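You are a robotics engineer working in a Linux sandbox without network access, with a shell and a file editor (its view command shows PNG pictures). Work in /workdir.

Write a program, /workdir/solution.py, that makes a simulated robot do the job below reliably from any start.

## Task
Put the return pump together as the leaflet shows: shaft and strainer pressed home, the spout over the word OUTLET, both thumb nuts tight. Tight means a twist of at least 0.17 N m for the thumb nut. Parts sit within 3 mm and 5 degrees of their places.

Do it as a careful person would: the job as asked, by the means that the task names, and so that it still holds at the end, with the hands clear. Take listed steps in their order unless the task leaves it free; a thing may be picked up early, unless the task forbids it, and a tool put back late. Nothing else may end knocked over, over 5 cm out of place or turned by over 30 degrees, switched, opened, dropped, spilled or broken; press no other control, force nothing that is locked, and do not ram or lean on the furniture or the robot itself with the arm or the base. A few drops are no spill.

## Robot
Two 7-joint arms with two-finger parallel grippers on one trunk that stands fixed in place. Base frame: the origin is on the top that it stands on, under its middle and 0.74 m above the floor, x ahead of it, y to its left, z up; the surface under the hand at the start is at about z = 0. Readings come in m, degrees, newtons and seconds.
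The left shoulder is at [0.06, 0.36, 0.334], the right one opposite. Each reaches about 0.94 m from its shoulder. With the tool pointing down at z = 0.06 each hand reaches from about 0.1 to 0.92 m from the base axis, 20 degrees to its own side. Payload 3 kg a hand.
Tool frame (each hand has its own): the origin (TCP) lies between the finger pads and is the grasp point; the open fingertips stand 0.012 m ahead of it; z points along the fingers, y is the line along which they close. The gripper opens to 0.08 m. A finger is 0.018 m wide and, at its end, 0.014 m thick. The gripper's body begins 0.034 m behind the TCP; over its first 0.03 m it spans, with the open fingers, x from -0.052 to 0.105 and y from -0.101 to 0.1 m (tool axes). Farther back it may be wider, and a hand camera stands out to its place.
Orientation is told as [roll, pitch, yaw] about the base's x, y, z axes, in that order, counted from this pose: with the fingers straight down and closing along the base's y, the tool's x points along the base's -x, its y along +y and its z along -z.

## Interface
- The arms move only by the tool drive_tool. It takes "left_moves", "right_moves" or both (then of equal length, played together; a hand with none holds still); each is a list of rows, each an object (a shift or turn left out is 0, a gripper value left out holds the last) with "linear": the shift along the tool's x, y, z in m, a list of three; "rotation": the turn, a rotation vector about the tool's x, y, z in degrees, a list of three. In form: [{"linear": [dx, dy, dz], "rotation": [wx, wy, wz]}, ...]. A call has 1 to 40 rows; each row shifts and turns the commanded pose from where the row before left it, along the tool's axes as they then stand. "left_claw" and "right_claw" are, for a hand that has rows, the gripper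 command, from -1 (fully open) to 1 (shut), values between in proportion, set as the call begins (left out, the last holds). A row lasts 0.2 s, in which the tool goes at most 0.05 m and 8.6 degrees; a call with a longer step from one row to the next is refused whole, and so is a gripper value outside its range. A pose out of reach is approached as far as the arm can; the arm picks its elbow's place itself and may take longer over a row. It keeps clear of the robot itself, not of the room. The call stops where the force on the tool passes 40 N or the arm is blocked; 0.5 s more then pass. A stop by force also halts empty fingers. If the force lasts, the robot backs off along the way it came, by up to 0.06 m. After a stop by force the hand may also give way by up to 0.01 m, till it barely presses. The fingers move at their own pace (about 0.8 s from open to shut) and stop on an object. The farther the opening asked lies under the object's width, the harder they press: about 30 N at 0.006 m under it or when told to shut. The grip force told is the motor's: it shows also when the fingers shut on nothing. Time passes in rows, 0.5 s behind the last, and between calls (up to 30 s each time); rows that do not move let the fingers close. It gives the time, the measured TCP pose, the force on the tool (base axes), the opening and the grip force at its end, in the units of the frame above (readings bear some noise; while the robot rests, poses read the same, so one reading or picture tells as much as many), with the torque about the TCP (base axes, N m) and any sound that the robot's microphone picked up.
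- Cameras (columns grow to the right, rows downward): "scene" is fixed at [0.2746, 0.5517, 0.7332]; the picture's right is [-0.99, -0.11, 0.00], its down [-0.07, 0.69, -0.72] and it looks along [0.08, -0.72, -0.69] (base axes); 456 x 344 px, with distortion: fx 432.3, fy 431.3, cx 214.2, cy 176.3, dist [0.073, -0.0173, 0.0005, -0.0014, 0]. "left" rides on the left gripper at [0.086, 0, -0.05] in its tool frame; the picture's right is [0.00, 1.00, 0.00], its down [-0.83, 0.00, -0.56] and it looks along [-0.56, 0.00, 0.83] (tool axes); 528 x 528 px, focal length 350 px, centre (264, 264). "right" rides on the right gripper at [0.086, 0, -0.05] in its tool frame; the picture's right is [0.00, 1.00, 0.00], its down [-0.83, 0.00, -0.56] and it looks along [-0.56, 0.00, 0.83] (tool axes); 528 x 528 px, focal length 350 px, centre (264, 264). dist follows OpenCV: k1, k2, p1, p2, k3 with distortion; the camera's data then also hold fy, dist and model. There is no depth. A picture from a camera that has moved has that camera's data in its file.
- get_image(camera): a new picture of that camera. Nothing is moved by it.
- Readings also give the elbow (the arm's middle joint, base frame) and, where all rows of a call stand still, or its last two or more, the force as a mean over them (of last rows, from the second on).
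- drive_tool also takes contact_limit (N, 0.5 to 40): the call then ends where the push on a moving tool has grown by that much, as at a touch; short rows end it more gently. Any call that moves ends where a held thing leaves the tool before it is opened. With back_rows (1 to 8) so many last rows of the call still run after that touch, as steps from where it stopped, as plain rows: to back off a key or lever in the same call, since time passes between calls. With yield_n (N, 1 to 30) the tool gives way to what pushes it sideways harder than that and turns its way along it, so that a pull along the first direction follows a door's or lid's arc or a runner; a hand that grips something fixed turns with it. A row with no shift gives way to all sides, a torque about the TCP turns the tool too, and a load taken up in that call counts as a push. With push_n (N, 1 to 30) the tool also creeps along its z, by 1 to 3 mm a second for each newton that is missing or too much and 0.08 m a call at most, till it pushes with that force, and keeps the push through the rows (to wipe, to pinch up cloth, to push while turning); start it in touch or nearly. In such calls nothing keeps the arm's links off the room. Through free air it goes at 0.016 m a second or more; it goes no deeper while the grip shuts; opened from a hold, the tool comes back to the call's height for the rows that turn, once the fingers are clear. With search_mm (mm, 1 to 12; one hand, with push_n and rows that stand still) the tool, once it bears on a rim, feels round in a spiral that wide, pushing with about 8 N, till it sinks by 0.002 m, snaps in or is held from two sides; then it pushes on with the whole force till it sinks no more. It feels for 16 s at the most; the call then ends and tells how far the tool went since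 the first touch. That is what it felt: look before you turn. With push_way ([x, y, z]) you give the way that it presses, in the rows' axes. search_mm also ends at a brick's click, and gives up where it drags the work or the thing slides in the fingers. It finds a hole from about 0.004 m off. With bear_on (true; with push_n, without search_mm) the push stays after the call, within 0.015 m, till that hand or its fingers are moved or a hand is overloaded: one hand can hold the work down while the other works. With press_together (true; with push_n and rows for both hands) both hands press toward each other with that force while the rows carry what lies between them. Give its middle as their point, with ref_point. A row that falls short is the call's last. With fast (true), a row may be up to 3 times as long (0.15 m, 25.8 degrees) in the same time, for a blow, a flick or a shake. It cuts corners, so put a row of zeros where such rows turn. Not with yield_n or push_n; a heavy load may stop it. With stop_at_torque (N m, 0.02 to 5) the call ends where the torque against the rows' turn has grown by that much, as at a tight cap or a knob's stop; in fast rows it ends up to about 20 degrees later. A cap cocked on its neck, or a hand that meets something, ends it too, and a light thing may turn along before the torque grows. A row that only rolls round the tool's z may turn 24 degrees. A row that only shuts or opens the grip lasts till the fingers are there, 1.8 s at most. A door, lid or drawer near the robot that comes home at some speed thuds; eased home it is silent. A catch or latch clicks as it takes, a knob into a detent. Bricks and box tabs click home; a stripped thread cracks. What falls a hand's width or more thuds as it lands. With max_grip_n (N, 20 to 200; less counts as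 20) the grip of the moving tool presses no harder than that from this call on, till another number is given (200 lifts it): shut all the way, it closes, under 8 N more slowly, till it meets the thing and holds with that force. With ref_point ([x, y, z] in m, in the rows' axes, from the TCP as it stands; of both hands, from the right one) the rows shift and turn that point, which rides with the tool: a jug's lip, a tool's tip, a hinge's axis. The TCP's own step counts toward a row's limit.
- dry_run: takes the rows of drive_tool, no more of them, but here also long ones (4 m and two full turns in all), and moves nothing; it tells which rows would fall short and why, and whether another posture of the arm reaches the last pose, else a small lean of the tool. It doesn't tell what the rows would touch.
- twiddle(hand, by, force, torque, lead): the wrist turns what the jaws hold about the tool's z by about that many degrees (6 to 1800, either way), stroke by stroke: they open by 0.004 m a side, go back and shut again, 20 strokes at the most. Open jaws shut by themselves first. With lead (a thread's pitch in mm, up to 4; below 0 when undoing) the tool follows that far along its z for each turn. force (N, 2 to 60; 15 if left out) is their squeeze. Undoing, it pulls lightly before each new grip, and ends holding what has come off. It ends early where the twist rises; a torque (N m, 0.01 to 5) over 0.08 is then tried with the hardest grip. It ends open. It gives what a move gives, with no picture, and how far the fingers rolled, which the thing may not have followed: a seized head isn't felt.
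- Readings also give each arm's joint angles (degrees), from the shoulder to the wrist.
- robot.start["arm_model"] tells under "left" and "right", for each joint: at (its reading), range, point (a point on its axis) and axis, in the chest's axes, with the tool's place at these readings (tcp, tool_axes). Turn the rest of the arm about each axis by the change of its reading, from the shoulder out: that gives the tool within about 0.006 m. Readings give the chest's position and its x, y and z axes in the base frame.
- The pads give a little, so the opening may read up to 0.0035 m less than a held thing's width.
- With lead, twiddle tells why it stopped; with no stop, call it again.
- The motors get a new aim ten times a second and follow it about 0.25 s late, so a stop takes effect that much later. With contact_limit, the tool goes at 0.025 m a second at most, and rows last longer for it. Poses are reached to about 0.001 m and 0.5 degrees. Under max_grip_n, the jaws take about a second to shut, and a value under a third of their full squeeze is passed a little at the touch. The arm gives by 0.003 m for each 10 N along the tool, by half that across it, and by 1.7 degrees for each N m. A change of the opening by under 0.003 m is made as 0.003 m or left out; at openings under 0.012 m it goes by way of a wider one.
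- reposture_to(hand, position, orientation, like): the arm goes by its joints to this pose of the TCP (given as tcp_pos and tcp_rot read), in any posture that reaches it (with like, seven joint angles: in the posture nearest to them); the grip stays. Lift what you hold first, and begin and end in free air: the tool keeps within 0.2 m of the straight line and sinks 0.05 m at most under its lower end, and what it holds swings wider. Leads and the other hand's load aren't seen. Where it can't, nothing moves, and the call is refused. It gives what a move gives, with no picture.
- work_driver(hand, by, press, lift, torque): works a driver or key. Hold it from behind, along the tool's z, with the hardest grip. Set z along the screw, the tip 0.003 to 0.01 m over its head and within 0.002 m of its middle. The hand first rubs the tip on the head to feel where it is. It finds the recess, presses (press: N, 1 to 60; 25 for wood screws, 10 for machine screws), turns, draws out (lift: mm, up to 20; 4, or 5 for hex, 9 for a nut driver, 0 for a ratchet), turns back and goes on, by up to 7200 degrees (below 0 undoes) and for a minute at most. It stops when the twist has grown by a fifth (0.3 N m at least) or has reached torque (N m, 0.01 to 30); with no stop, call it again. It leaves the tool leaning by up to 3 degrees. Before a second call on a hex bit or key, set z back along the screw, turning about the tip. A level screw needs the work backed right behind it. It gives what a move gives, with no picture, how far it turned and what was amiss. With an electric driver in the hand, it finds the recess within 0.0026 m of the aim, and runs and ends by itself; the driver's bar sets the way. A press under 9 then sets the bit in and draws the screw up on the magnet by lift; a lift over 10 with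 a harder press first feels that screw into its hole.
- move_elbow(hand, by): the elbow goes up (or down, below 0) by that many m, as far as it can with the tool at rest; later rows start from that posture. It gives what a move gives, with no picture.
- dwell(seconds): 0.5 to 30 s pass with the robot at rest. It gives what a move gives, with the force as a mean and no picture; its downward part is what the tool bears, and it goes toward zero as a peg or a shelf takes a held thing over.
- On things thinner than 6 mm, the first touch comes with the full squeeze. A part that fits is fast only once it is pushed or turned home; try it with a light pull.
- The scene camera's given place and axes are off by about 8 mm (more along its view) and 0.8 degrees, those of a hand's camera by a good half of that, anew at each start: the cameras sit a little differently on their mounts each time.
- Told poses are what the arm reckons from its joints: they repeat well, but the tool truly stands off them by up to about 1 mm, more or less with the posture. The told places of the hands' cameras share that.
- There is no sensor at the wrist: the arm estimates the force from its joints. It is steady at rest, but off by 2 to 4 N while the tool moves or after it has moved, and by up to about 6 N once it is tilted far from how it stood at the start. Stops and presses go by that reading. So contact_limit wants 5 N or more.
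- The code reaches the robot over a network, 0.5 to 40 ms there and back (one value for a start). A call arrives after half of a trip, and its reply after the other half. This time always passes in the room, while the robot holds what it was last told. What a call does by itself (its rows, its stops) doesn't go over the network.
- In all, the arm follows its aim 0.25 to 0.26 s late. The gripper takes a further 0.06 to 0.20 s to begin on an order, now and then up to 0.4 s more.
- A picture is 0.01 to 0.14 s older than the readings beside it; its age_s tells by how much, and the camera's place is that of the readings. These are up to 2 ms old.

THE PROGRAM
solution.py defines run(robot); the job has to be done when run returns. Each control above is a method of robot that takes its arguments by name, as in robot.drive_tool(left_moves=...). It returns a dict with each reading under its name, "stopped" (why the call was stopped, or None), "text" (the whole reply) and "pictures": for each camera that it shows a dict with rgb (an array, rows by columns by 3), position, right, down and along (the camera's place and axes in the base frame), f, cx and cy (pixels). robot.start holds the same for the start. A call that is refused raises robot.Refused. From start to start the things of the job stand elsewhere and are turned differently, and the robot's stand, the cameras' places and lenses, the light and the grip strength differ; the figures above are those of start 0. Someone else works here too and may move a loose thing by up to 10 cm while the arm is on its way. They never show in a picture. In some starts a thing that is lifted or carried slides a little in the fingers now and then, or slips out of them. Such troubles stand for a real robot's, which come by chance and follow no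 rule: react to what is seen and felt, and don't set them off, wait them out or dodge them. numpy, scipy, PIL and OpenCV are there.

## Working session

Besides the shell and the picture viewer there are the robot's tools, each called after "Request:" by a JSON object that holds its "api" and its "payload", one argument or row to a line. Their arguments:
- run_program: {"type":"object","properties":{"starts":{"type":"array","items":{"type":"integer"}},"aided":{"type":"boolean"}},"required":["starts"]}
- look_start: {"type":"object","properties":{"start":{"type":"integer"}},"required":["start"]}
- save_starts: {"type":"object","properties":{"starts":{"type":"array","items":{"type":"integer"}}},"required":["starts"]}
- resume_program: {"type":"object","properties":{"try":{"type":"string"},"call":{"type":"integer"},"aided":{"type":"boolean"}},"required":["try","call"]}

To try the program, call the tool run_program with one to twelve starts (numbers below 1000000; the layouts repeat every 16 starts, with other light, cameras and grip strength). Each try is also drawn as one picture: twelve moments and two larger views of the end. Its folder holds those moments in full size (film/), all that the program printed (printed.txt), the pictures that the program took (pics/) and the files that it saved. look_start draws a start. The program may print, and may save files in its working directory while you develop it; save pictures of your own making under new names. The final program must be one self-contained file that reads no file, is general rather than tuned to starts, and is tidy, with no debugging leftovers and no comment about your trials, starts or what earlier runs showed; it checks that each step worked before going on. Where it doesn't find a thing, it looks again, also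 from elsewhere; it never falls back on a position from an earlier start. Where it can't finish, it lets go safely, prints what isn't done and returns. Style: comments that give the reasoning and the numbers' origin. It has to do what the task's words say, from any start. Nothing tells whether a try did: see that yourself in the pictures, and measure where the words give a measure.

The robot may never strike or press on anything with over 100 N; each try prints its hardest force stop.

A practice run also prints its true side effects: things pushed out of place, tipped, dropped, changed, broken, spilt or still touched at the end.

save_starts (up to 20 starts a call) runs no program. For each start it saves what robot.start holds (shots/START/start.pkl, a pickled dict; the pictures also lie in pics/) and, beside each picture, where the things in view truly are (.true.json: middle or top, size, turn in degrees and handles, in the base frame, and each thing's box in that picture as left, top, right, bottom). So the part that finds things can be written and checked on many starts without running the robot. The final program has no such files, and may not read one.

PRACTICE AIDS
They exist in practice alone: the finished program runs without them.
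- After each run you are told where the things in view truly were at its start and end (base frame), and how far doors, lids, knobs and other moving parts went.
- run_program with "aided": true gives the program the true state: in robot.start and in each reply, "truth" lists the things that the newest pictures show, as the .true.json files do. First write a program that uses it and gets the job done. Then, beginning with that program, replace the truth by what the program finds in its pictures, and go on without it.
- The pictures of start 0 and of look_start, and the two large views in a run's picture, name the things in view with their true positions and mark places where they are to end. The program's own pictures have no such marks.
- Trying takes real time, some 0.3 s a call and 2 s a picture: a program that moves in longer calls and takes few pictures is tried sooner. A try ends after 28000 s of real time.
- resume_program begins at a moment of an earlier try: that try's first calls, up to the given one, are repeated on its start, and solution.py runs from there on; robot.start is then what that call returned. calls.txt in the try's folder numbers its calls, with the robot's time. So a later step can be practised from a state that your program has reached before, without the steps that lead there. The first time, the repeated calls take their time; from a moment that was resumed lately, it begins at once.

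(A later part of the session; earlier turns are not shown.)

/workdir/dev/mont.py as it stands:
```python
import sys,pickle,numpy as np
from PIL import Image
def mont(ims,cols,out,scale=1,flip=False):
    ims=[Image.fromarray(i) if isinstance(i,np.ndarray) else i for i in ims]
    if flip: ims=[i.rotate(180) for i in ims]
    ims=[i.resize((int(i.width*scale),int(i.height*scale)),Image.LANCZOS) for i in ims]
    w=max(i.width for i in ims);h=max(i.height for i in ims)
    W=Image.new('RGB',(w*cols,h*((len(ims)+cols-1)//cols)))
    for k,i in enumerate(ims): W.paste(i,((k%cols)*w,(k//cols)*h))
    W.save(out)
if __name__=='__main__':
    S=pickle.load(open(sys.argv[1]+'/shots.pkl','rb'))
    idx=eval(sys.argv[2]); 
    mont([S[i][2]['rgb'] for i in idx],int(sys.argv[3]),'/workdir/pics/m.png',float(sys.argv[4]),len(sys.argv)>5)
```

Request:
{"api": "run_program", "payload": {
  "starts": [300,301,302,303,304,305,306,307,308,309,310,311],
  "aided": false
}}

```text
start 300: the program ran to its end; ended at 1367 s after 951 calls; force stops 0; side effects: none; picture: runs/078_start300/film.png
truly, at the start (base frame, m): impeller middle [0.121, 0.223, 0.033], turned 70.0 degrees; orange seal ring middle [0.256, 0.188, 0.021], turned -124.0 degrees; blue pump cover middle [0.236, -0.506, 0.021], turned -141.0 degrees; ceramic shaft middle [0.308, 0.265, 0.051], turned -124.0 degrees; thumb nut middle [0.176, 0.056, 0.013], turned 164.0 degrees; thumb nut middle [0.279, -0.16, 0.013], turned -127.0 degrees; leaflet middle [0.557, 0.056, 0.133], turned -111.0 degrees; pump parts holder middle [0.275, 0.217, 0.014], turned -124.0 degrees
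truly, at the end (base frame, m): blue pump cover middle [0.275, -0.019, 0.109], turned -90.0 degrees; thumb nut middle [0.29, 0.026, 0.111], turned 67.0 degrees; thumb nut middle [0.29, -0.066, 0.111], turned 172.0 degrees; intake strainer middle [0.291, -0.019, 0.138], turned 22.0 degrees; leaflet middle [0.557, 0.056, 0.133], turned -111.0 degrees; pump parts holder middle [0.275, 0.217, 0.014], turned -124.0 degrees
Looking again: the leaflet was not found
second thumb nut: the left hand did not arrive: stopped in row 5 (left hand): the held thing left the tool; the commanded pose is now the measured one
The pump is assembled.

start 301: the program ran to its end; ended at 1448 s after 925 calls; force stops 0; side effects: none; picture: runs/078_start301/film.png
truly, at the start (base frame, m): impeller middle [0.258, 0.355, 0.033], turned 124.0 degrees; orange seal ring middle [0.184, 0.492, 0.021], turned -129.0 degrees; blue pump cover middle [0.251, -0.29, 0.021], turned -99.0 degrees; ceramic shaft middle [0.242, 0.565, 0.051], turned -129.0 degrees; thumb nut middle [0.415, 0.064, 0.013], turned 104.0 degrees; intake strainer middle [0.375, -0.112, 0.018], turned 34.0 degrees; leaflet middle [0.591, 0.268, 0.133], turned -97.0 degrees
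truly, at the end (base frame, m): orange seal ring middle [0.29, 0.18, 0.086], turned -143.0 degrees; blue pump cover middle [0.274, 0.18, 0.109], turned -90.0 degrees; thumb nut middle [0.29, 0.134, 0.111], turned -133.0 degrees; thumb nut middle [0.29, 0.226, 0.111], turned 30.0 degrees; intake strainer middle [0.29, 0.18, 0.138], turned -30.0 degrees; leaflet middle [0.591, 0.268, 0.133], turned -97.0 degrees; pump parts holder middle [0.204, 0.52, 0.014], turned -128.0 degrees
impeller: it does not show on its seat
first thumb nut: no clear way for the right arm
first thumb nut: no clear way for the right arm
The pump is assembled.

start 302: the program ran to its end; ended at 1509 s after 1041 calls; force stops 0; side effects: none; picture: runs/078_start302/film.png
truly, at the start (base frame, m): impeller middle [0.215, -0.104, 0.033], turned -82.0 degrees; orange seal ring middle [0.216, 0.179, 0.021], turned -57.0 degrees; blue pump cover middle [0.394, -0.188, 0.021], turned 44.0 degrees; ceramic shaft middle [0.166, 0.257, 0.051], turned -57.0 degrees; thumb nut middle [0.397, -0.052, 0.013], turned -42.0 degrees; thumb nut middle [0.131, -0.234, 0.013], turned -83.0 degrees; intake strainer middle [0.266, -0.349, 0.018], turned -121.0 degrees; leaflet middle [0.608, -0.141, 0.133], turned -92.0 degrees
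truly, at the end (base frame, m): blue pump cover middle [0.274, -0.02, 0.109], turned -90.0 degrees; thumb nut middle [0.29, 0.026, 0.111], turned -121.0 degrees; thumb nut middle [0.29, -0.066, 0.111], turned 179.0 degrees; intake strainer middle [0.291, -0.02, 0.138], turned -44.0 degrees; pump parts holder middle [0.197, 0.209, 0.014], turned -57.0 degrees; leaflet middle [0.608, -0.141, 0.133], turned -92.0 degrees
impeller: it does not show on its seat
first thumb nut: the left hand did not arrive: stopped in row 9 (left hand): the held thing left the tool; the commanded pose is now the measured one
strainer: the left hand did not arrive: stopped in row 7 (left hand): the held thing left the tool; the commanded pose is now the measured one
strainer: the left hand did not arrive: stopped in row 6 (left hand): the held thing left the tool; the commanded pose is now the measured one
The pump is assembled.

start 303: the program ran to its end; ended at 1258 s after 838 calls; force stops 0; side effects: none; picture: runs/078_start303/film.png
truly, at the start (base frame, m): impeller middle [0.108, 0.229, 0.033], turned 89.0 degrees; orange seal ring middle [0.33, 0.409, 0.021], turned -111.0 degrees; blue pump cover middle [0.408, 0.198, 0.021], turned -141.0 degrees; ceramic shaft middle [0.363, 0.496, 0.051], turned -111.0 degrees; thumb nut middle [0.25, -0.091, 0.013], turned 24.0 degrees; thumb nut middle [0.142, 0.134, 0.013], turned 65.0 degrees; intake strainer middle [0.371, -0.389, 0.018], turned 16.0 degrees; leaflet middle [0.65, 0.101, 0.133], turned -101.0 degrees; pump parts holder middle [0.342, 0.442, 0.014], turned -111.0 degrees
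truly, at the end (base frame, m): orange seal ring middle [0.29, 0.08, 0.086], turned -150.0 degrees; blue pump cover middle [0.274, 0.08, 0.109], turned -90.0 degrees; thumb nut middle [0.29, 0.034, 0.111], turned -125.0 degrees; thumb nut middle [0.29, 0.126, 0.111], turned 111.0 degrees; intake strainer middle [0.291, 0.08, 0.138], turned -30.0 degrees; leaflet middle [0.65, 0.101, 0.133], turned -101.0 degrees; pump parts holder middle [0.342, 0.442, 0.014], turned -111.0 degrees
The pump is assembled.

start 304: the program ran to its end; ended at 1381 s after 928 calls; force stops 0; side effects: none; picture: runs/078_start304/film.png
truly, at the start (base frame, m): impeller middle [0.296, 0.044, 0.033], turned -42.0 degrees; orange seal ring middle [0.145, 0.077, 0.021], turned -74.0 degrees; blue pump cover middle [0.142, -0.193, 0.021], turned 61.0 degrees; ceramic shaft middle [0.119, 0.166, 0.051], turned -74.0 degrees; thumb nut middle [0.285, -0.353, 0.013], turned 62.0 degrees; thumb nut middle [0.237, -0.427, 0.013], turned 158.0 degrees; intake strainer middle [0.447, -0.345, 0.018], turned 138.0 degrees; leaflet middle [0.577, -0.037, 0.133], turned -106.0 degrees
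truly, at the end (base frame, m): impeller middle [0.29, -0.12, 0.074], turned -92.0 degrees; orange seal ring middle [0.29, -0.12, 0.086], turned -64.0 degrees; blue pump cover middle [0.273, -0.119, 0.109], turned -91.0 degrees; ceramic shaft middle [0.29, -0.12, 0.071], turned -13.0 degrees; thumb nut middle [0.29, -0.074, 0.111], turned 85.0 degrees; thumb nut middle [0.29, -0.166, 0.111], turned -122.0 degrees; intake strainer middle [0.29, -0.119, 0.138], turned 45.0 degrees; leaflet middle [0.577, -0.037, 0.133], turned -106.0 degrees; pump parts holder middle [0.135, 0.11, 0.014], turned -74.0 degrees
Looking again: the pump body was not found
first thumb nut: the left hand did not arrive: out of reach
The pump is assembled.

start 305: the program ran to its end; ended at 1311 s after 902 calls; force stops 0; side effects: none; picture: runs/078_start305/film.png
truly, at the start (base frame, m): impeller middle [0.459, 0.158, 0.033], turned 159.0 degrees; orange seal ring middle [0.12, 0.164, 0.021], turned -106.0 degrees; blue pump cover middle [0.392, -0.161, 0.021], turned 116.0 degrees; thumb nut middle [0.248, -0.341, 0.013], turned 43.0 degrees; thumb nut middle [0.398, -0.494, 0.013], turned -46.0 degrees; leaflet middle [0.578, -0.157, 0.133], turned -91.0 degrees
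truly, at the end (base frame, m): blue pump cover middle [0.274, -0.02, 0.109], turned -90.0 degrees; thumb nut middle [0.29, -0.066, 0.111], turned -172.0 degrees; thumb nut middle [0.29, 0.026, 0.111], turned 52.0 degrees; intake strainer middle [0.291, -0.02, 0.138], turned -18.0 degrees; leaflet middle [0.578, -0.157, 0.133], turned -91.0 degrees; pump parts holder middle [0.13, 0.198, 0.014], turned -106.0 degrees
The pump is assembled.

start 306: the program ran to its end; ended at 1543 s after 1005 calls; force stops 0; side effects: none; picture: runs/078_start306/film.png
truly, at the start (base frame, m): impeller middle [0.207, 0.318, 0.033], turned 159.0 degrees; orange seal ring middle [0.353, 0.368, 0.021], turned -109.0 degrees; blue pump cover middle [0.215, -0.24, 0.021], turned 131.0 degrees; ceramic shaft middle [0.384, 0.456, 0.051], turned -109.0 degrees; thumb nut middle [0.24, -0.003, 0.013], turned 83.0 degrees; thumb nut middle [0.084, -0.039, 0.013], turned 64.0 degrees; intake strainer middle [0.373, -0.022, 0.018], turned 35.0 degrees; leaflet middle [0.62, 0.069, 0.133], turned -95.0 degrees; pump parts holder middle [0.365, 0.401, 0.014], turned -109.0 degrees
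truly, at the end (base frame, m): impeller middle [0.29, 0.18, 0.074], turned 113.0 degrees; orange seal ring middle [0.29, 0.179, 0.086], turned -151.0 degrees; blue pump cover middle [0.274, 0.18, 0.109], turned -90.0 degrees; ceramic shaft middle [0.29, 0.18, 0.071], turned -130.0 degrees; thumb nut middle [0.29, 0.226, 0.111], turned 114.0 degrees; thumb nut middle [0.29, 0.134, 0.111], turned -178.0 degrees; intake strainer middle [0.29, 0.18, 0.138], turned -29.0 degrees; pump parts holder middle [0.365, 0.401, 0.014], turned -109.0 degrees; leaflet middle [0.62, 0.069, 0.133], turned -95.0 degrees
The pump is assembled.

start 307: the program ran to its end; ended at 1358 s after 906 calls; force stops 0; side effects: none; picture: runs/078_start307/film.png
truly, at the start (base frame, m): impeller middle [0.294, 0.348, 0.033], turned -131.0 degrees; blue pump cover middle [0.294, -0.034, 0.021], turned 11.0 degrees; thumb nut middle [0.369, -0.19, 0.013], turned 103.0 degrees; thumb nut middle [0.27, -0.142, 0.013], turned 19.0 degrees; intake strainer middle [0.191, -0.249, 0.018], turned 74.0 degrees
truly, at the end (base frame, m): blue pump cover middle [0.274, 0.181, 0.109], turned -91.0 degrees; thumb nut middle [0.29, 0.134, 0.111], turned -132.0 degrees; thumb nut middle [0.29, 0.226, 0.111], turned 52.0 degrees; intake strainer middle [0.29, 0.181, 0.138], turned -31.0 degrees; leaflet middle [0.512, 0.311, 0.133], turned -85.0 degrees; pump parts holder middle [0.168, 0.505, 0.014], turned -116.0 degrees
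impeller: it does not show on its seat
The pump is assembled.

start 308: the program ran to its end; ended at 1410 s after 918 calls; force stops 0; side effects: none; picture: runs/078_start308/film.png
truly, at the start (base frame, m): impeller middle [0.221, 0.069, 0.033], turned -158.0 degrees; orange seal ring middle [0.128, 0.135, 0.021], turned -83.0 degrees; blue pump cover middle [0.144, -0.094, 0.021], turned 12.0 degrees; thumb nut middle [0.203, -0.211, 0.013], turned 101.0 degrees; thumb nut middle [0.216, -0.279, 0.013], turned 35.0 degrees; intake strainer middle [0.35, -0.424, 0.018], turned 14.0 degrees; leaflet middle [0.65, -0.04, 0.133], turned -82.0 degrees
truly, at the end (base frame, m): orange seal ring middle [0.291, -0.12, 0.086], turned -1.0 degrees; blue pump cover middle [0.274, -0.12, 0.109], turned -90.0 degrees; thumb nut middle [0.29, -0.166, 0.111], turned -69.0 degrees; thumb nut middle [0.29, -0.074, 0.111], turned 67.0 degrees; intake strainer middle [0.29, -0.12, 0.138], turned -30.0 degrees; leaflet middle [0.65, -0.04, 0.133], turned -82.0 degrees; pump parts holder middle [0.125, 0.17, 0.014], turned -84.0 degrees
The pump is assembled.

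start 309: the program ran to its end; ended at 1205 s after 837 calls; force stops 0; side effects: none; picture: runs/078_start309/film.png
truly, at the start (base frame, m): impeller middle [0.353, 0.256, 0.033], turned 103.0 degrees; orange seal ring middle [0.215, 0.32, 0.021], turned -85.0 degrees; blue pump cover middle [0.437, -0.024, 0.021], turned -79.0 degrees; ceramic shaft middle [0.207, 0.413, 0.051], turned -85.0 degrees; thumb nut middle [0.168, 0.04, 0.013], turned 136.0 degrees; thumb nut middle [0.36, -0.229, 0.013], turned 160.0 degrees; intake strainer middle [0.281, -0.266, 0.018], turned 120.0 degrees; leaflet middle [0.62, -0.053, 0.133], turned -93.0 degrees
truly, at the end (base frame, m): blue pump cover middle [0.275, 0.03, 0.109], turned -90.0 degrees; thumb nut middle [0.29, 0.076, 0.111], turned 73.0 degrees; thumb nut middle [0.29, -0.016, 0.111], turned -137.0 degrees; intake strainer middle [0.291, 0.03, 0.138], turned 30.0 degrees; leaflet middle [0.62, -0.053, 0.133], turned -93.0 degrees; pump parts holder middle [0.212, 0.355, 0.014], turned -85.0 degrees
The pump is assembled.

start 310: the program ran to its end; ended at 1308 s after 870 calls; force stops 0; side effects: none; picture: runs/078_start310/film.png
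truly, at the start (base frame, m): impeller middle [0.341, 0.344, 0.033], turned 67.0 degrees; orange seal ring middle [0.109, 0.509, 0.021], turned -74.0 degrees; blue pump cover middle [0.215, -0.058, 0.021], turned 116.0 degrees; ceramic shaft middle [0.084, 0.599, 0.051], turned -74.0 degrees; thumb nut middle [0.368, 0.276, 0.013], turned 126.0 degrees; thumb nut middle [0.339, 0.104, 0.013], turned -36.0 degrees; intake strainer middle [0.109, -0.053, 0.018], turned 175.0 degrees; leaflet middle [0.552, 0.276, 0.133], turned -92.0 degrees; pump parts holder middle [0.099, 0.543, 0.014], turned -74.0 degrees
truly, at the end (base frame, m): blue pump cover middle [0.224, 0.23, 0.109], turned -90.0 degrees; thumb nut middle [0.24, 0.184, 0.111], turned -136.0 degrees; thumb nut middle [0.24, 0.276, 0.111], turned 74.0 degrees; intake strainer middle [0.241, 0.23, 0.138], turned 135.0 degrees; leaflet middle [0.552, 0.276, 0.133], turned -92.0 degrees; pump parts holder middle [0.1, 0.543, 0.014], turned -75.0 degrees
strainer: the left hand did not arrive: stopped in row 4 (left hand): the held thing left the tool; the commanded pose is now the measured one
The pump is assembled.

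start 311: the program ran to its end; ended at 1369 s after 902 calls; force stops 0; side effects: none; picture: runs/078_start311/film.png
truly, at the start (base frame, m): impeller middle [0.28, 0.238, 0.033], turned 44.0 degrees; orange seal ring middle [0.373, 0.315, 0.021], turned -104.0 degrees; blue pump cover middle [0.19, -0.033, 0.021], turned -95.0 degrees; ceramic shaft middle [0.396, 0.405, 0.051], turned -104.0 degrees; thumb nut middle [0.25, -0.134, 0.013], turned 48.0 degrees; thumb nut middle [0.162, 0.083, 0.013], turned 65.0 degrees; intake strainer middle [0.28, -0.051, 0.018], turned -111.0 degrees; leaflet middle [0.518, 0.004, 0.133], turned -73.0 degrees; pump parts holder middle [0.382, 0.349, 0.014], turned -104.0 degrees
truly, at the end (base frame, m): blue pump cover middle [0.274, 0.079, 0.109], turned -90.0 degrees; thumb nut middle [0.29, 0.126, 0.111], turned 80.0 degrees; thumb nut middle [0.29, 0.034, 0.111], turned -142.0 degrees; intake strainer middle [0.29, 0.079, 0.138], turned -105.0 degrees; leaflet middle [0.518, 0.004, 0.133], turned -73.0 degrees; pump parts holder middle [0.382, 0.349, 0.014], turned -104.0 degrees
The pump is assembled.
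```

View /workdir/runs/078_start300/film.png

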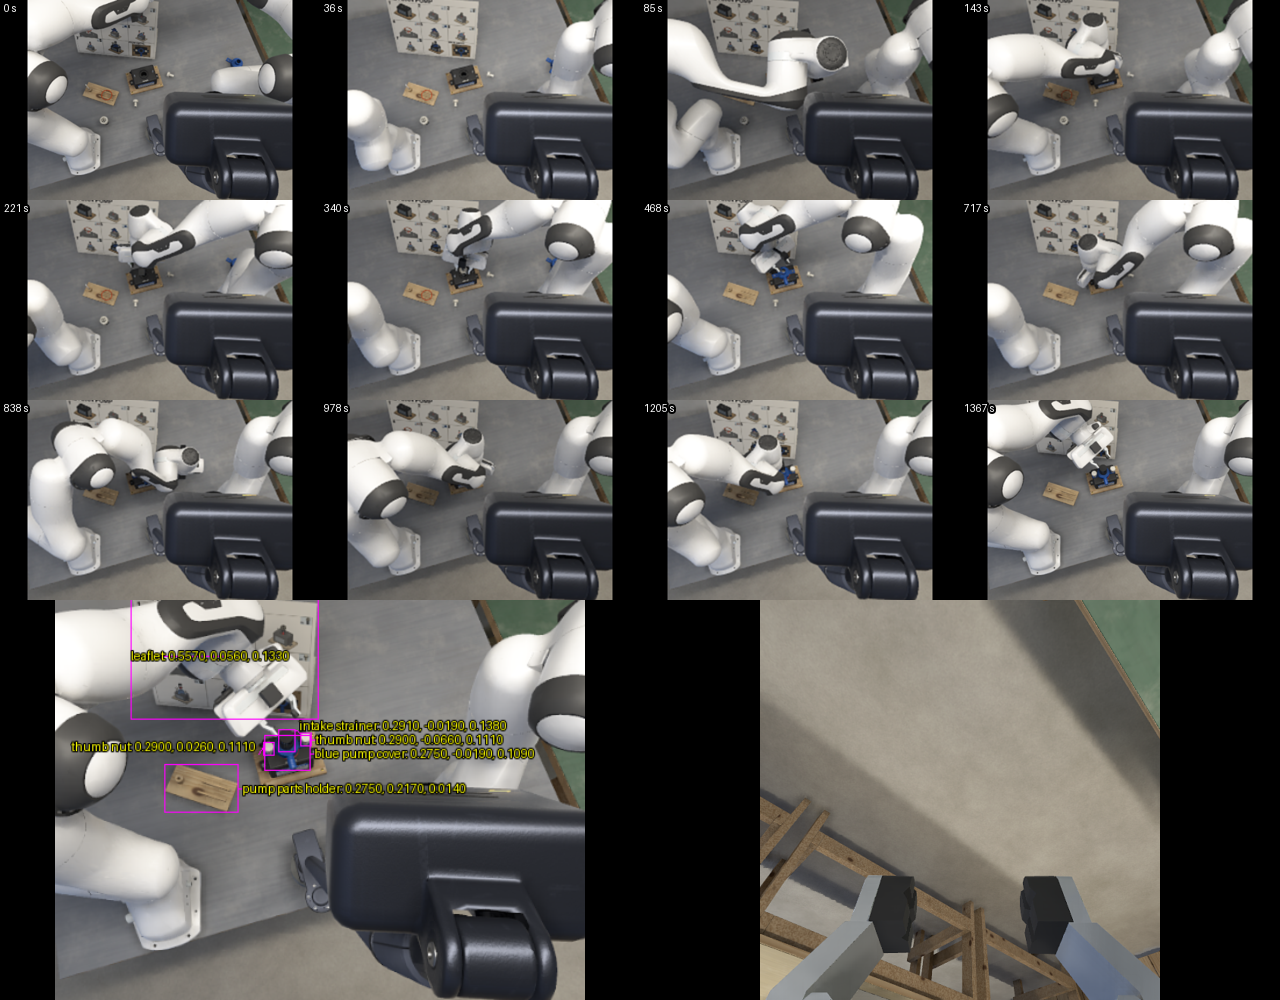

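```bash
cd /workdir; cat dev/t55.py; cat src/e_view.py; ls runs/078_start300 | head; ls runs/078_start300/pics | head -30
```

```text
from t51 import *
run=sys.argv[1]; P=pics(run); calls=[l.split() for l in open(run+'/calls.txt') if 'get_image' in l]
a,b=int(sys.argv[2]),int(sys.argv[3]); ims=[]
for k,((n,h,p),c) in enumerate(zip(P,calls)):
    if a<=k<b:
        print(k,n,h,'call',c[0],'t',c[1],np.round(p['position'],3),np.round(p['along'],2))
        im=cv2.resize(p['rgb'],(300,300),interpolation=cv2.INTER_AREA); cv2.putText(im,f'{k} c{c[0]}',(5,20),0,0.6,(255,255,0),2); ims.append(im)
mont(ims,5,'../pics/m.png')
# ------------------------------------------------------------------ pictures
# Where a hand's camera is meant to sit; its axes are the picture's right, down and the line of sight.
CAMERA_ON_TOOL = pose((0.086, 0, -0.05), turn(EY, -34.3) @ turn(EZ, 90))


def viewpoint(target, distance, azimuth, elevation):
    """The tool pose whose camera looks at a target, towards that azimuth and that far below level."""
    along, right = turn(EZ, azimuth) @ turn(EY, elevation) @ EX, turn(EZ, azimuth) @ EY
    eye = pose(np.asarray(target) - distance * along, np.c_[right, np.cross(along, right), along])
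    return eye @ inverse(CAMERA_ON_TOOL)


class Mount:
    """How far a hand's camera truly sits off its told place; all its pictures share this."""

    def __init__(self):
        self.forget()

    def forget(self):
        self.error, self.known = np.eye(4), False


class View:
    """A hand camera's picture, with what is known to be in the way."""

    def __init__(self, picture, mount, tool, opening, limbs):
        left, _, right = np.linalg.svd(np.c_[picture["right"], picture["down"], picture["along"]])
        self.told, self.mount, self.tool = pose(picture["position"], left @ right), mount, tool
        self.focal, self.centre = picture["f"], np.array([picture["cx"], picture["cy"]]) - 0.5
        self.rgb = cv2.GaussianBlur(np.asarray(picture["rgb"], np.float32), (0, 0), 0.6)
        self.log = np.log(self.rgb + 6)  # the offset keeps the grain of dark areas from counting
        self.size = self.rgb.shape[0]
        self.fingers = [apply(tool, points) for points in np.split(finger_skin(opening), 2)]
        self.limbs, self.slopes = limbs, None

    def coarse(self, factor):
        """The same picture with larger pixels, in which a rough guess of a big thing already matches."""
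        small = copy.copy(self)
        small.size = self.size // factor
        whole = self.rgb[:small.size * factor, :small.size * factor]
        small.rgb = cv2.resize(whole, (small.size, small.size), interpolation=cv2.INTER_AREA)
        small.log, small.slopes = np.log(small.rgb + 6), None
        small.focal, small.centre = self.focal / factor, (self.centre + 0.5) / factor - 0.5
        return small

    @property
    def eye(self):
        return self.told @ self.mount.error

    def project(self, points):
        local = apply(inverse(self.eye), points)
        return local[..., :2] / np.maximum(local[..., 2:], 0.01) * self.focal + self.centre

    def pixel_size(self, point):
        return max(apply(inverse(self.eye), point)[2], 0.01) / self.focal

    def onto_level(self, pixels, z):
        """Where the rays through some pixels meet a level plane."""
        flat = (np.asarray(pixels, float) - self.centre) / self.focal
        rays = np.concatenate([flat, np.ones_like(flat[..., :1])], -1) @ self.eye[:3, :3].T
        return self.eye[:3, 3] + rays * (z - self.eye[2, 3]) / np.minimum(rays[..., 2:], -0.05)

    def sample(self, image, pixels):
        """Values of an image between its pixels."""
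        flat = np.asarray(pixels, np.float32).reshape(-1, 1, 2)
        values = [cv2.remap(image, flat[k:k + 30000], None, cv2.INTER_LINEAR, borderMode=cv2.BORDER_REPLICATE)
                  for k in range(0, len(flat), 30000)]
        return np.concatenate(values or [[]]).reshape(pixels.shape[:-1] + image.shape[2:])

    def free(self, blockers=(), within=np.inf):
        """1 where no finger hides the picture, nor an arm or other blocker nearer than a distance."""
        mask = np.zeros((self.size, self.size), np.float32)
        mask[2:-2, 2:-2] = 1
        for points in self.fingers + [p for p in self.limbs + list(blockers)
                                      if length(p - self.eye[:3, 3]).min() < within]:
            ahead = points[apply(inverse(self.eye), points)[:, 2] > 0.02]
            if len(ahead) > 2:
                cv2.fillConvexPoly(mask, cv2.convexHull(self.project(ahead).round().astype(np.int32)), 0)
        return cv2.erode(mask, np.ones((3, 3)), iterations=int(self.focal * (0.007 if self.mount.known else 0.014)))

    def outline(self, shape, where, spacing):
        """A shape's edges here: points in space, pixels, outward normals in the picture, and tones."""
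        spacing = spacing * self.pixel_size(apply(where, shape.middle))
        shape = shape.on_its_side if abs(where[2, 2]) < 0.5 else shape
        points, outward, tones = shape.outline(apply(inverse(where), self.eye[:3, 3]), spacing)
        points, outward = apply(where, points), outward @ where[:3, :3].T
        pixels = self.project(points)
        along = self.project(points + MM * np.cross(outward, unit(points - self.eye[:3, 3]))) - pixels
        normals = unit(along[:, ::-1] * (1, -1))
        normals *= np.sign((normals * (self.project(points + MM * outward) - pixels)).sum(1))[:, None]
        return points, pixels, normals, tones

    def contrast(self, pixels, normals, tones, inside=1.3, outside=2.0):
        """From -1 to 1: how plainly each material ends at these pixels."""
        step = self.sample(self.log, pixels - inside * normals) - self.sample(self.log, pixels + outside * normals)
        return np.clip((step * TONES[tones]).sum(-1), -1, 1)

    def edge_directions(self, pixels):
        """Edges of any colours as vectors of length up to 1, at twice their angle, so up and down count the same."""
        if self.slopes is None:
            dx, dy = cv2.Sobel(self.log, -1, 1, 0) / 8, cv2.Sobel(self.log, -1, 0, 1) / 8
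            self.slopes = np.dstack([(dx * dx - dy * dy).sum(2), (2 * dx * dy).sum(2)])
            self.slopes /= (dx * dx + dy * dy).sum(2, keepdims=True) + 0.03 ** 2  # the grain stays under 0.03
        return self.sample(self.slopes, pixels)

    def edge_agreement(self, pixels, normals):
        """From -1 to 1: how plainly an edge runs along at these pixels; clutter averages 0."""
        x, y = normals.T
        return (self.edge_directions(pixels) * np.c_[x * x - y * y, 2 * x * y]).sum(-1)

    def edges_near(self, pixels, normals, tones, reach):
        """The offset along each normal to the likeliest edge, and how much to trust it."""
        offsets = np.arange(-reach - 2, reach + 2.1, 0.5)
        line = pixels[:, None] + offsets[:, None] * normals[:, None]
        along = normals[:, None, ::-1] * (1, -1)
        colour = sum(self.sample(self.rgb, line + k * along) for k in (-1.2, 0, 1.2)) / 3
        slope = length(colour[:, 2:] - colour[:, :-2])
        before, peak, after = slope[:, 2:-4], slope[:, 3:-3], slope[:, 4:-2]
        step = np.log((colour[:, :-8] + 6) / (colour[:, 8:] + 6))
        agrees = np.clip((step * TONES[tones][:, None]).sum(-1), 0, 1)
        # White parts have shaded sides that may be darker than the background; marks go either way.
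        agrees = np.maximum(agrees, np.where(tones == WHITE, 0.25, 0)[:, None])
        agrees[tones == NO_TONE] = 0.7
        trust = ((peak >= before) & (peak > after)) * agrees * peak ** 2 / (peak ** 2 + 9 ** 2)
        offsets = offsets[4:-4]
        rows, best = np.arange(len(pixels)), (trust * np.exp(-0.7 * (offsets / reach) ** 2)).argmax(1)
        before, peak, after = before[rows, best], peak[rows, best], after[rows, best]
        fraction = np.clip((after - before) / np.maximum(2 * (2 * peak - before - after), 1e-6), -0.5, 0.5)
        return offsets[best] + 0.5 * fraction, trust[rows, best]


def fit(shape, where, views, spread, blockers=(), reaches=(6, 4, 3, 2, 2), axes=np.eye(3), mount=None, masks=None):
    """Move a shape until its outline lies on the edges in some pictures.

    spread: how far it may be off, as three shifts (m) and three turns (degrees) along the given axes.
    mount: a camera mount whose error is found along with it.
    Returns the pose and the share of its visible outline that has an edge under it.
    """
    # The mounts are told to be off by about 5 mm and half a degree.
    spread = np.r_[spread, np.array([0.005] * 3 + [0.5] * 3) * (mount is not None)]
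    spread = np.maximum(spread, 1e-7) * np.tile([1, 1, 1] + [np.pi / 180] * 3, 2)
    middle = apply(where, shape.middle)
    masks = masks or [view.free(blockers, length(middle - view.eye[:3, 3])) for view in views]
    moved, support = np.zeros(12), 0.0
    for reach in reaches:
        slopes, offsets, trusts = [], [], []
        middle = apply(where, shape.middle)
        for view, mask in zip(views, masks):
            points, pixels, normals, tones = view.outline(shape, where, 3.0)
            seen = view.sample(mask, pixels) > 0.99
            if seen.sum() < 12:
                continue
            points, pixels, normals, tones = points[seen], pixels[seen], normals[seen], tones[seen]
            offset, trust = view.edges_near(pixels, normals, tones, reach)
            # How far each edge moves in the picture as the shape, or the camera, shifts and turns.
            local = apply(inverse(view.eye), points)
            pull = np.c_[normals, -(normals * local[:, :2]).sum(1) / local[:, 2]] * view.focal / local[:, 2:]
            world = pull @ view.eye[:3, :3].T
            camera = -np.c_[pull, np.cross(local, pull)] * (view.mount is mount)
            slopes.append(np.c_[world @ axes, np.cross(points - middle, world) @ axes, camera])
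            offsets.append(offset)
            trusts.append(trust)
        if not slopes:
            return where, 0.0
        slopes, offsets, trusts = np.vstack(slopes) * spread, np.concatenate(offsets), np.concatenate(trusts)
        step = np.zeros(12)
        for tolerance in np.geomspace(reach, max(0.6, reach / 4), 6):
            # Neighbouring edge points share their errors, so each counts as good to 2 px only.
            weights = trusts / (1 + ((offsets - slopes @ step) / tolerance) ** 2) ** 2 / 2 ** 2
            step = np.linalg.solve((slopes.T * weights) @ slopes + np.eye(12), slopes.T @ (weights * offsets) - moved)
        support = np.mean((trusts > 0.12) & (np.abs(offsets - slopes @ step) < 1.2))
        moved += step
        step = step * spread
        about = pose(middle + axes @ step[:3], from_rotvec(np.degrees(axes @ step[3:6])))
        where = about @ pose(-middle) @ where
        if mount is not None:
            mount.error = mount.error @ pose(step[6:9], from_rotvec(np.degrees(step[9:])))
    return where, support


def match(shape, where, views, masks, shifts):
    """How well a shape's outline is borne out at each of some shifts, and how much of it is in view."""
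    total, count = np.zeros(len(shifts)), np.zeros(len(shifts))
    for view, mask in zip(views, masks):
        if not view.sample(mask, view.project(apply(where, shape.corners[::3]) + shifts[::7, None])).any():
            continue
        points, _, normals, tones = view.outline(shape, where, 4.0)
        used = (tones != NO_TONE) | (not shape.by_tone)
        if used.any():
            pixels, normals = view.project(points[used] + shifts[:, None]), normals[used]
            seen = view.sample(mask, pixels)
            if shape.by_tone:
                plain = view.contrast(pixels, normals, tones[used])
            else:
                plain = view.edge_agreement(pixels, normals)
            total += (seen * plain).mean(1)
            count += seen.mean(1)
    return total / np.maximum(count, 0.8), count


def grid(low, high, step):
    """Level points between two corners, as rows by columns by 3."""
    x, y = np.meshgrid(*[np.arange(a, b + step / 2, step) for a, b in zip(low, high)], indexing="ij")
    return np.dstack([x, y, 0 * x])


def best_matches(shape, guesses, views, masks, reach, step, count=1):
    """The best of some poses, each tried at all level shifts up to a reach; no two within three steps."""
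    reach, found = np.broadcast_to(reach, 2), []
    shifts = grid(-reach, reach, step).reshape(-1, 3)
    scores = np.array([match(shape, where, views, masks, shifts)[0] for where in guesses])
    for _ in range(count):
        guess, shift = np.unravel_index(scores.argmax(), scores.shape)
        found.append(shifted(guesses[guess], shifts[shift]))
        scores[:, length(shifts - shifts[shift]) < 3.1 * step] = -np.inf
    return found


def patches(view, pixels, seen, tone, thickness):
    """How much a grid of pixels looks like patches of a tone, so many cells thick."""
    if tone == NO_TONE:
        # Where edges of different directions meet, something lies; straight edges and grain cancel.
        edges = view.edge_directions(pixels) * seen[..., None]
        edges *= length(edges)[..., None]
        return cv2.blur(length(edges), (thickness // 2,) * 2) - length(cv2.blur(edges, (thickness // 2,) * 2))
    # Colours count relative to the bench, which fills most of any picture; white and black have no hue.
    colour = view.sample(view.log, pixels)
    colour = cv2.blur(colour - np.median(colour[seen > 0], 0), (max(1, thickness // 4),) * 2)
    shade = colour @ TONES[tone] - 4 * np.ptp(colour, axis=2) * (tone in (WHITE, BLACK)) - (tone == ORANGE)
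    # What is much thicker than the patch is background.
    shade = cv2.morphologyEx(np.maximum(shade, 0), cv2.MORPH_TOPHAT, np.ones((2 * thickness + 3,) * 2))
    return np.minimum(shade, 1.5)


def spots(views, masks, low, high, tone, height, thickness, extent):
    """Places, best first, where all pictures show a patch of this tone and size at this height."""
    cell = 1.5 * MM if tone == NO_TONE else 3 * MM
    points = grid(low, high, cell) + EZ * height
    total, count = np.zeros((2,) + points.shape[:2], np.float32)
    for view, mask in zip(views, masks):
        pixels = view.project(points)
        seen = view.sample(mask, pixels)
        if (seen > 0).sum() >= 100:
            total, count = total + seen * patches(view, pixels, seen, tone, int(thickness / cell)), count + seen
    size = 2 * int(extent / 2 / cell) + 1
    disc = cv2.getStructuringElement(cv2.MORPH_ELLIPSE, (size, size)).astype(np.float32)
    score = cv2.GaussianBlur(cv2.filter2D(total / (count + 1), -1, disc / disc.sum()), (0, 0), size / 8)
    peaks = (score >= cv2.dilate(score, disc.astype(np.uint8))) & (score > max(0.15 * score.max(), 0.01))
    return points[peaks][np.argsort(-score[peaks])][:, :2]


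calls.txt
film
film.png
pics
printed.txt
solution.py
000_left.json
000_left.png
000_right.json
000_right.png
000_scene.json
000_scene.png
010_left.json
010_left.png
013_left.json
013_left.png
017_left.json
017_left.png
020_left.json
020_left.png
026_left.json
026_left.png
035_right.json
035_right.png
039_right.json
039_right.png
042_right.json
042_right.png
046_right.json
046_right.png
052_right.json
052_right.png
061_left.json
061_left.png
065_left.json
065_left.png
```

```bash
cd /workdir/dev; cat t51.py util.py t64.py; head -40 ../runs/078_start300/calls.txt | cut -c1-200; cat ../runs/078_start300/pics/010_left.json
```

```text
from t21 import *
import os
def pics(run,count=None):
    out=[]
    for f in sorted(glob.glob(run+'/pics/*.json'),key=lambda f:int(os.path.basename(f).split('_')[0])):
        n,h=os.path.basename(f)[:-5].split('_')
        if int(n)==0 or h=='scene': continue
        p=json.load(open(f)); p['rgb']=cv2.imread(f[:-5]+'.png')[...,::-1].copy(); out.append((int(n),h,p))
    return out[:count]
def vw(m,h,p):
    u,_,v=np.linalg.svd(np.c_[p['right'],p['down'],p['along']]); T=pose(p['position'],u@v)@inverse(CAMERA_ON_TOOL)
    v=View(p,m.mounts[h],T,0.08,[]); v.raw=p['rgb']; return v
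if __name__=='__main__':
    m=Fitter(R()); P=pics('../runs/061_start109',10); V=[vw(m,h,p) for n,h,p in P]
    small=[v.coarse(4) for v in V]
    guesses = [pose((0.56, 0, 0), turn(EZ, yaw)) for yaw in range(-135, -44, 5)]
    w=best_match(LEAFLET, guesses, small, [v.free() for v in small], (0.18, 0.42), 0.012)
    print(w[:2,3],heading(w[:3,0]))
    w2,s=fit(LEAFLET,w,small,[0.02, 0.02, 0, 0, 0, 5], reaches=(4, 3, 2)); print(w2[:2,3],heading(w2[:3,0]),s)
    T=pose((0.594,0.268,0),turn(EZ,-97)); print('true',[ (round(match(LEAFLET,x,small,[v.free() for v in small],np.zeros((1,3)))[0][0],2),round(match(LEAFLET,x,small,[v.free() for v in small],np.zeros((1,3)))[1][0],2)) for x in (T,w,w2)])
    ims=[]
    for v in V:
        im=v.raw.copy()
        for W,c in ((T,(0,255,0)),(w2,(255,0,0))):
            for p in v.outline(LEAFLET,W,6)[1]: cv2.circle(im,tuple(np.clip(p,-9999,9999).astype(int).tolist()),2,c,-1)
        ims.append(im)
    mont(ims,5,'../pics/m.png',0.55)
import sys,pickle,json,glob,time
from k import *
from mont import mont
np.set_printoptions(suppress=True,linewidth=170)
ST=pickle.load(open('/workdir/shots/0/start.pkl','rb'))
ARMS={h:Arm(h,ST) for h in HANDS}
SPH=unit(np.array([n for n in itertools.product((-1,0,1),repeat=3) if any(n)],float))
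def mkview(s,mounts):
    h,p,now=s[:3]
    T=pose(now[h+'_tcp_pos'],Rotation.from_euler('xyz',now[h+'_tcp_rot'],degrees=True).as_matrix()@POINTING_DOWN)
    balls=[c+1.05*r*SPH for a in HANDS for c,r,l in zip(ARMS[a].balls(np.array(now[a+'_joint angles']))[0],BALL_RADIUS,BALL_LINK) if a!=h or l<=3]
    v=View(p,mounts[h],T,now[h+'_finger_gap'],balls); v.raw=p['rgb']; v.hand=h; return v
def draw(v,items,zoom=3,half=None,gamma=0.7,reach=2):
    c=v.project(apply(items[0][1],items[0][0].middle)); pts=v.project(apply(items[0][1],items[0][0].corners))
    half=half or int(abs(pts-c).max())+8; zoom=zoom if zoom<20 else zoom/(2*half)
    M=np.array([[zoom,0,(half-c[0])*zoom],[0,zoom,(half-c[1])*zoom]]); n=int(2*half*zoom)
    im=cv2.warpAffine((255*(v.raw/255.)**gamma).astype(np.uint8),M,(n,n),flags=cv2.INTER_CUBIC)
    for sh,T in items:
        P,px,N,t=v.outline(sh,T,3.0)
        if not len(P): continue
        o,w=v.edges_near(px,N,t,reach)
        for p,a,b in zip(px@M[:,:2].T+M[:,2],o,w):
            cv2.circle(im,(int(p[0]*16),int(p[1]*16)),14,(0,255,0) if b>0.12 and abs(a)<0.7 else (255,0,0),-1,cv2.LINE_AA,4)
    return im
def plane(v,o,ex,ey,xr,yr,ppm=6,gamma=0.55,grid=10):
    import vz
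    class C: pass
    c=C(); c.proj=v.project; c.rgb=v.raw
    return vz.plane(c,o,ex,ey,xr,yr,ppm,gamma,grid)
def cost(sh,T,views,blockers=()):
    tot=n=0
    for v in views:
        if not hasattr(v,'m'): v.m=v.free(blockers,0.3)
        P,px,N,t=v.outline(sh,T,2.5); s=v.sample(v.m,px)>0.99
        if s.sum()<5: continue
        o,w=v.edges_near(px[s],N[s],t[s],2); tot+=(w*np.exp(-0.5*(o/0.6)**2)).sum(); n+=len(w)
    return -tot/n
def tune(make,p,T,views,spread,rounds=3,mount=None,step=0.35):
    p=dict(p)
    for r in range(rounds):
        for v in views:
            if not hasattr(v,'told0'): v.told0=v.told.copy()
            v.told=v.told0.copy()
        T,s=fit(make(p),T,views,spread,mount=mount)
        for v in views:
            U,_=fit(make(p),T,[v],[.0006]*3+[0,0,0],reaches=(3,2,2)); v.told=shifted(v.told,(T-U)[:3,3])
        for k in p:
            d=np.array([-2,-1,0,1,2])*step; c=[cost(make({**p,k:p[k]+x}),T,views) for x in d]
            a=np.polyfit(d,c,2); p[k]=round(float(p[k]+(np.clip(-a[1]/2/a[0],d[0],d[-1]) if a[0]>0 else d[np.argmin(c)])),2)
        print(round(s,3),round(cost(make(p),T,views),3),p,(T[:3,3]*1000).round(2),rotvec(T[:3,:3]).round(2))
    return p,T
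# Monte Carlo: moved (3-10 cm) or dropped parts; keeps the cases without a plan
from t21 import *
RUNS={}
for r in sorted(glob.glob('../runs/0[34567]*_start*')):
    if glob.glob(r+'/cp_look.pkl'): RUNS[int(r.split('start')[1])%16]=r
def world(s,k):
    m=load(RUNS[s],'look'); m.now.update({'left_joint angles':PARKED,'right_joint angles':PARKED})
    corners=LEAFLET_CORNERS+np.sign(LEAFLET_CORNERS)*0.004
    m.obstacles["leaflet"]=[Convex.around(m.leaflet,corners,[(0,-0.267,0.142),(0,0.267,0.055)])]
    for p in m.parts[:k]: m.note(p,m.body.where@p.seat(p.seated)); p.placed=True
    return m
def free(m,p,w,margin):
    c=apply(w,p.skin) if p.shape is not RING else apply(w,p.shape.corners)
    room=min(q.distance(c+EZ*MM).min() for q in m.pieces([p.name])+TRUNK)
    foot=min(length(c[:,:2]-a.shoulder[:2]+[dx,0]).min()-r for a in m.arms.values() for dx,r in ((0,0.065),(0.07,0.085)))
    return room>margin and foot>margin
def sample(m,p,rng,kind):
    for _ in range(200):
        if kind=='move':
            w=shifted(p.where,turn(EZ,rng.uniform(0,360))@EX*rng.uniform(0.03,0.1))
            if free(m,p,w,0.01): return w
        else:
            lean=[l for l,_ in p.rests if l%180] or [0]
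            lean=lean[rng.integers(len(lean))] if rng.random()<0.8 else 0
            at=p.middle[:2]+rng.normal(0,0.04,2) if kind=='drop' else p.middle[:2]+(m.body.middle-p.middle)[:2]*rng.uniform(0.3,1.2)+rng.normal(0,0.07,2)
            w=p.resting(at,rng.uniform(0,360),lean)
            if free(m,p,w,0): return w
if __name__=='__main__':
    half=int(sys.argv[1]); rng=np.random.default_rng(half); bad=[]; n=0
    for rep in range(int(sys.argv[2])):
      for s in sorted(RUNS)[half::2]:
        for k,kind in [(k,'move') for k in (1,3,4,5,6)]+[(k,d) for k in range(7) for d in ('drop','far')]:
            m=world(s,k); p=m.parts[k]
            if p.where is None: continue
            w=sample(m,p,rng,kind)
            if w is None: continue
            m.accept(p,w,[]); t=time.time(); pl=m.choose(p,p.seats(m.body.where)); n+=1
            if not pl or pl.cost>9:
                print(s,p.name,kind,(p.middle[:2]*1000).round(),f'y{heading(w[:3,2]):.0f} t{angle_between(w[:3,2],EZ):.0f}','foot',round(1000*min(length(p.middle[:2]-a.shoulder[:2]) for a in m.arms.values())),pl and round(pl.cost,1),f'{time.time()-t:.0f}s',n,flush=True)
                bad.append((s,k,kind,p.where,pl and pl.cost)); pickle.dump(bad,open(f'mc{half}.pkl','wb'))
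    print('total',n)
1 1.6 s drive_tool
2 2.5 s drive_tool
3 4.5 s reposture_to
4 6.5 s reposture_to
5 9.1 s reposture_to
6 11.6 s reposture_to
7 13.1 s drive_tool
8 13.1 s get_image
9 14.9 s reposture_to
10 15.6 s drive_tool
11 15.6 s get_image
12 17.1 s reposture_to
13 17.9 s drive_tool
14 17.9 s get_image
15 19.6 s reposture_to
16 20.3 s drive_tool
17 20.4 s get_image
18 22.6 s reposture_to
19 24.1 s reposture_to
20 25.6 s reposture_to
21 26.3 s drive_tool
22 26.3 s get_image
23 28.3 s reposture_to
24 31.0 s reposture_to
25 33.0 s reposture_to
26 35.7 s reposture_to
27 38.2 s reposture_to
28 39.7 s drive_tool
29 39.8 s get_image
30 41.7 s reposture_to
31 42.5 s drive_tool
32 42.5 s get_image
33 44.7 s reposture_to
34 45.4 s drive_tool
35 45.4 s get_image
36 47.3 s reposture_to
37 48.0 s drive_tool
38 48.1 s get_image
39 49.7 s reposture_to
40 51.2 s reposture_to
{"position": [0.1997, 0.6197, 0.52], "right": [-0.499, 0.8666, 0.006], "down": [0.8666, 0.499, 0.003], "along": [-0.0004, 0.0067, -1.0], "f": 350.3, "cx": 264.0, "cy": 264.0, "age_s": 0.034}
```

```bash
cd /workdir/dev; python3 t55.py ../runs/078_start300 0 10; cp ../pics/m.png ../pics/m1.png; python3 t55.py ../runs/078_start304 0 10 >/dev/null; python3 -c "
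import cv2,numpy as np
cv2.imwrite('../pics/m2.png',np.vstack([cv2.imread('../pics/m1.png'),cv2.imread('../pics/m.png')]))"
```

```text
0 10 left call 8 t 13.1 [0.2  0.62 0.52] [-0.    0.01 -1.  ]
1 13 left call 11 t 15.6 [0.32 0.38 0.52] [-0.  0. -1.]
2 17 left call 14 t 17.9 [0.289 0.272 0.459] [ 0.4  -0.23 -0.88]
3 20 left call 17 t 20.4 [0.34 0.1  0.52] [ 0. -0. -1.]
4 26 left call 22 t 26.3 [ 0.275 -0.119  0.503] [-0.26 -0.   -0.97]
5 35 right call 29 t 39.8 [ 0.2  -0.62  0.52] [ 0.  0. -1.]
6 39 right call 32 t 42.5 [ 0.32 -0.38  0.52] [ 0.  0. -1.]
7 42 right call 35 t 45.4 [ 0.289 -0.273  0.46 ] [ 0.4   0.23 -0.88]
8 46 right call 38 t 48.1 [ 0.341 -0.1    0.521] [ 0.  0. -1.]
9 52 right call 43 t 53.4 [0.276 0.12  0.503] [-0.26  0.   -0.97]
```

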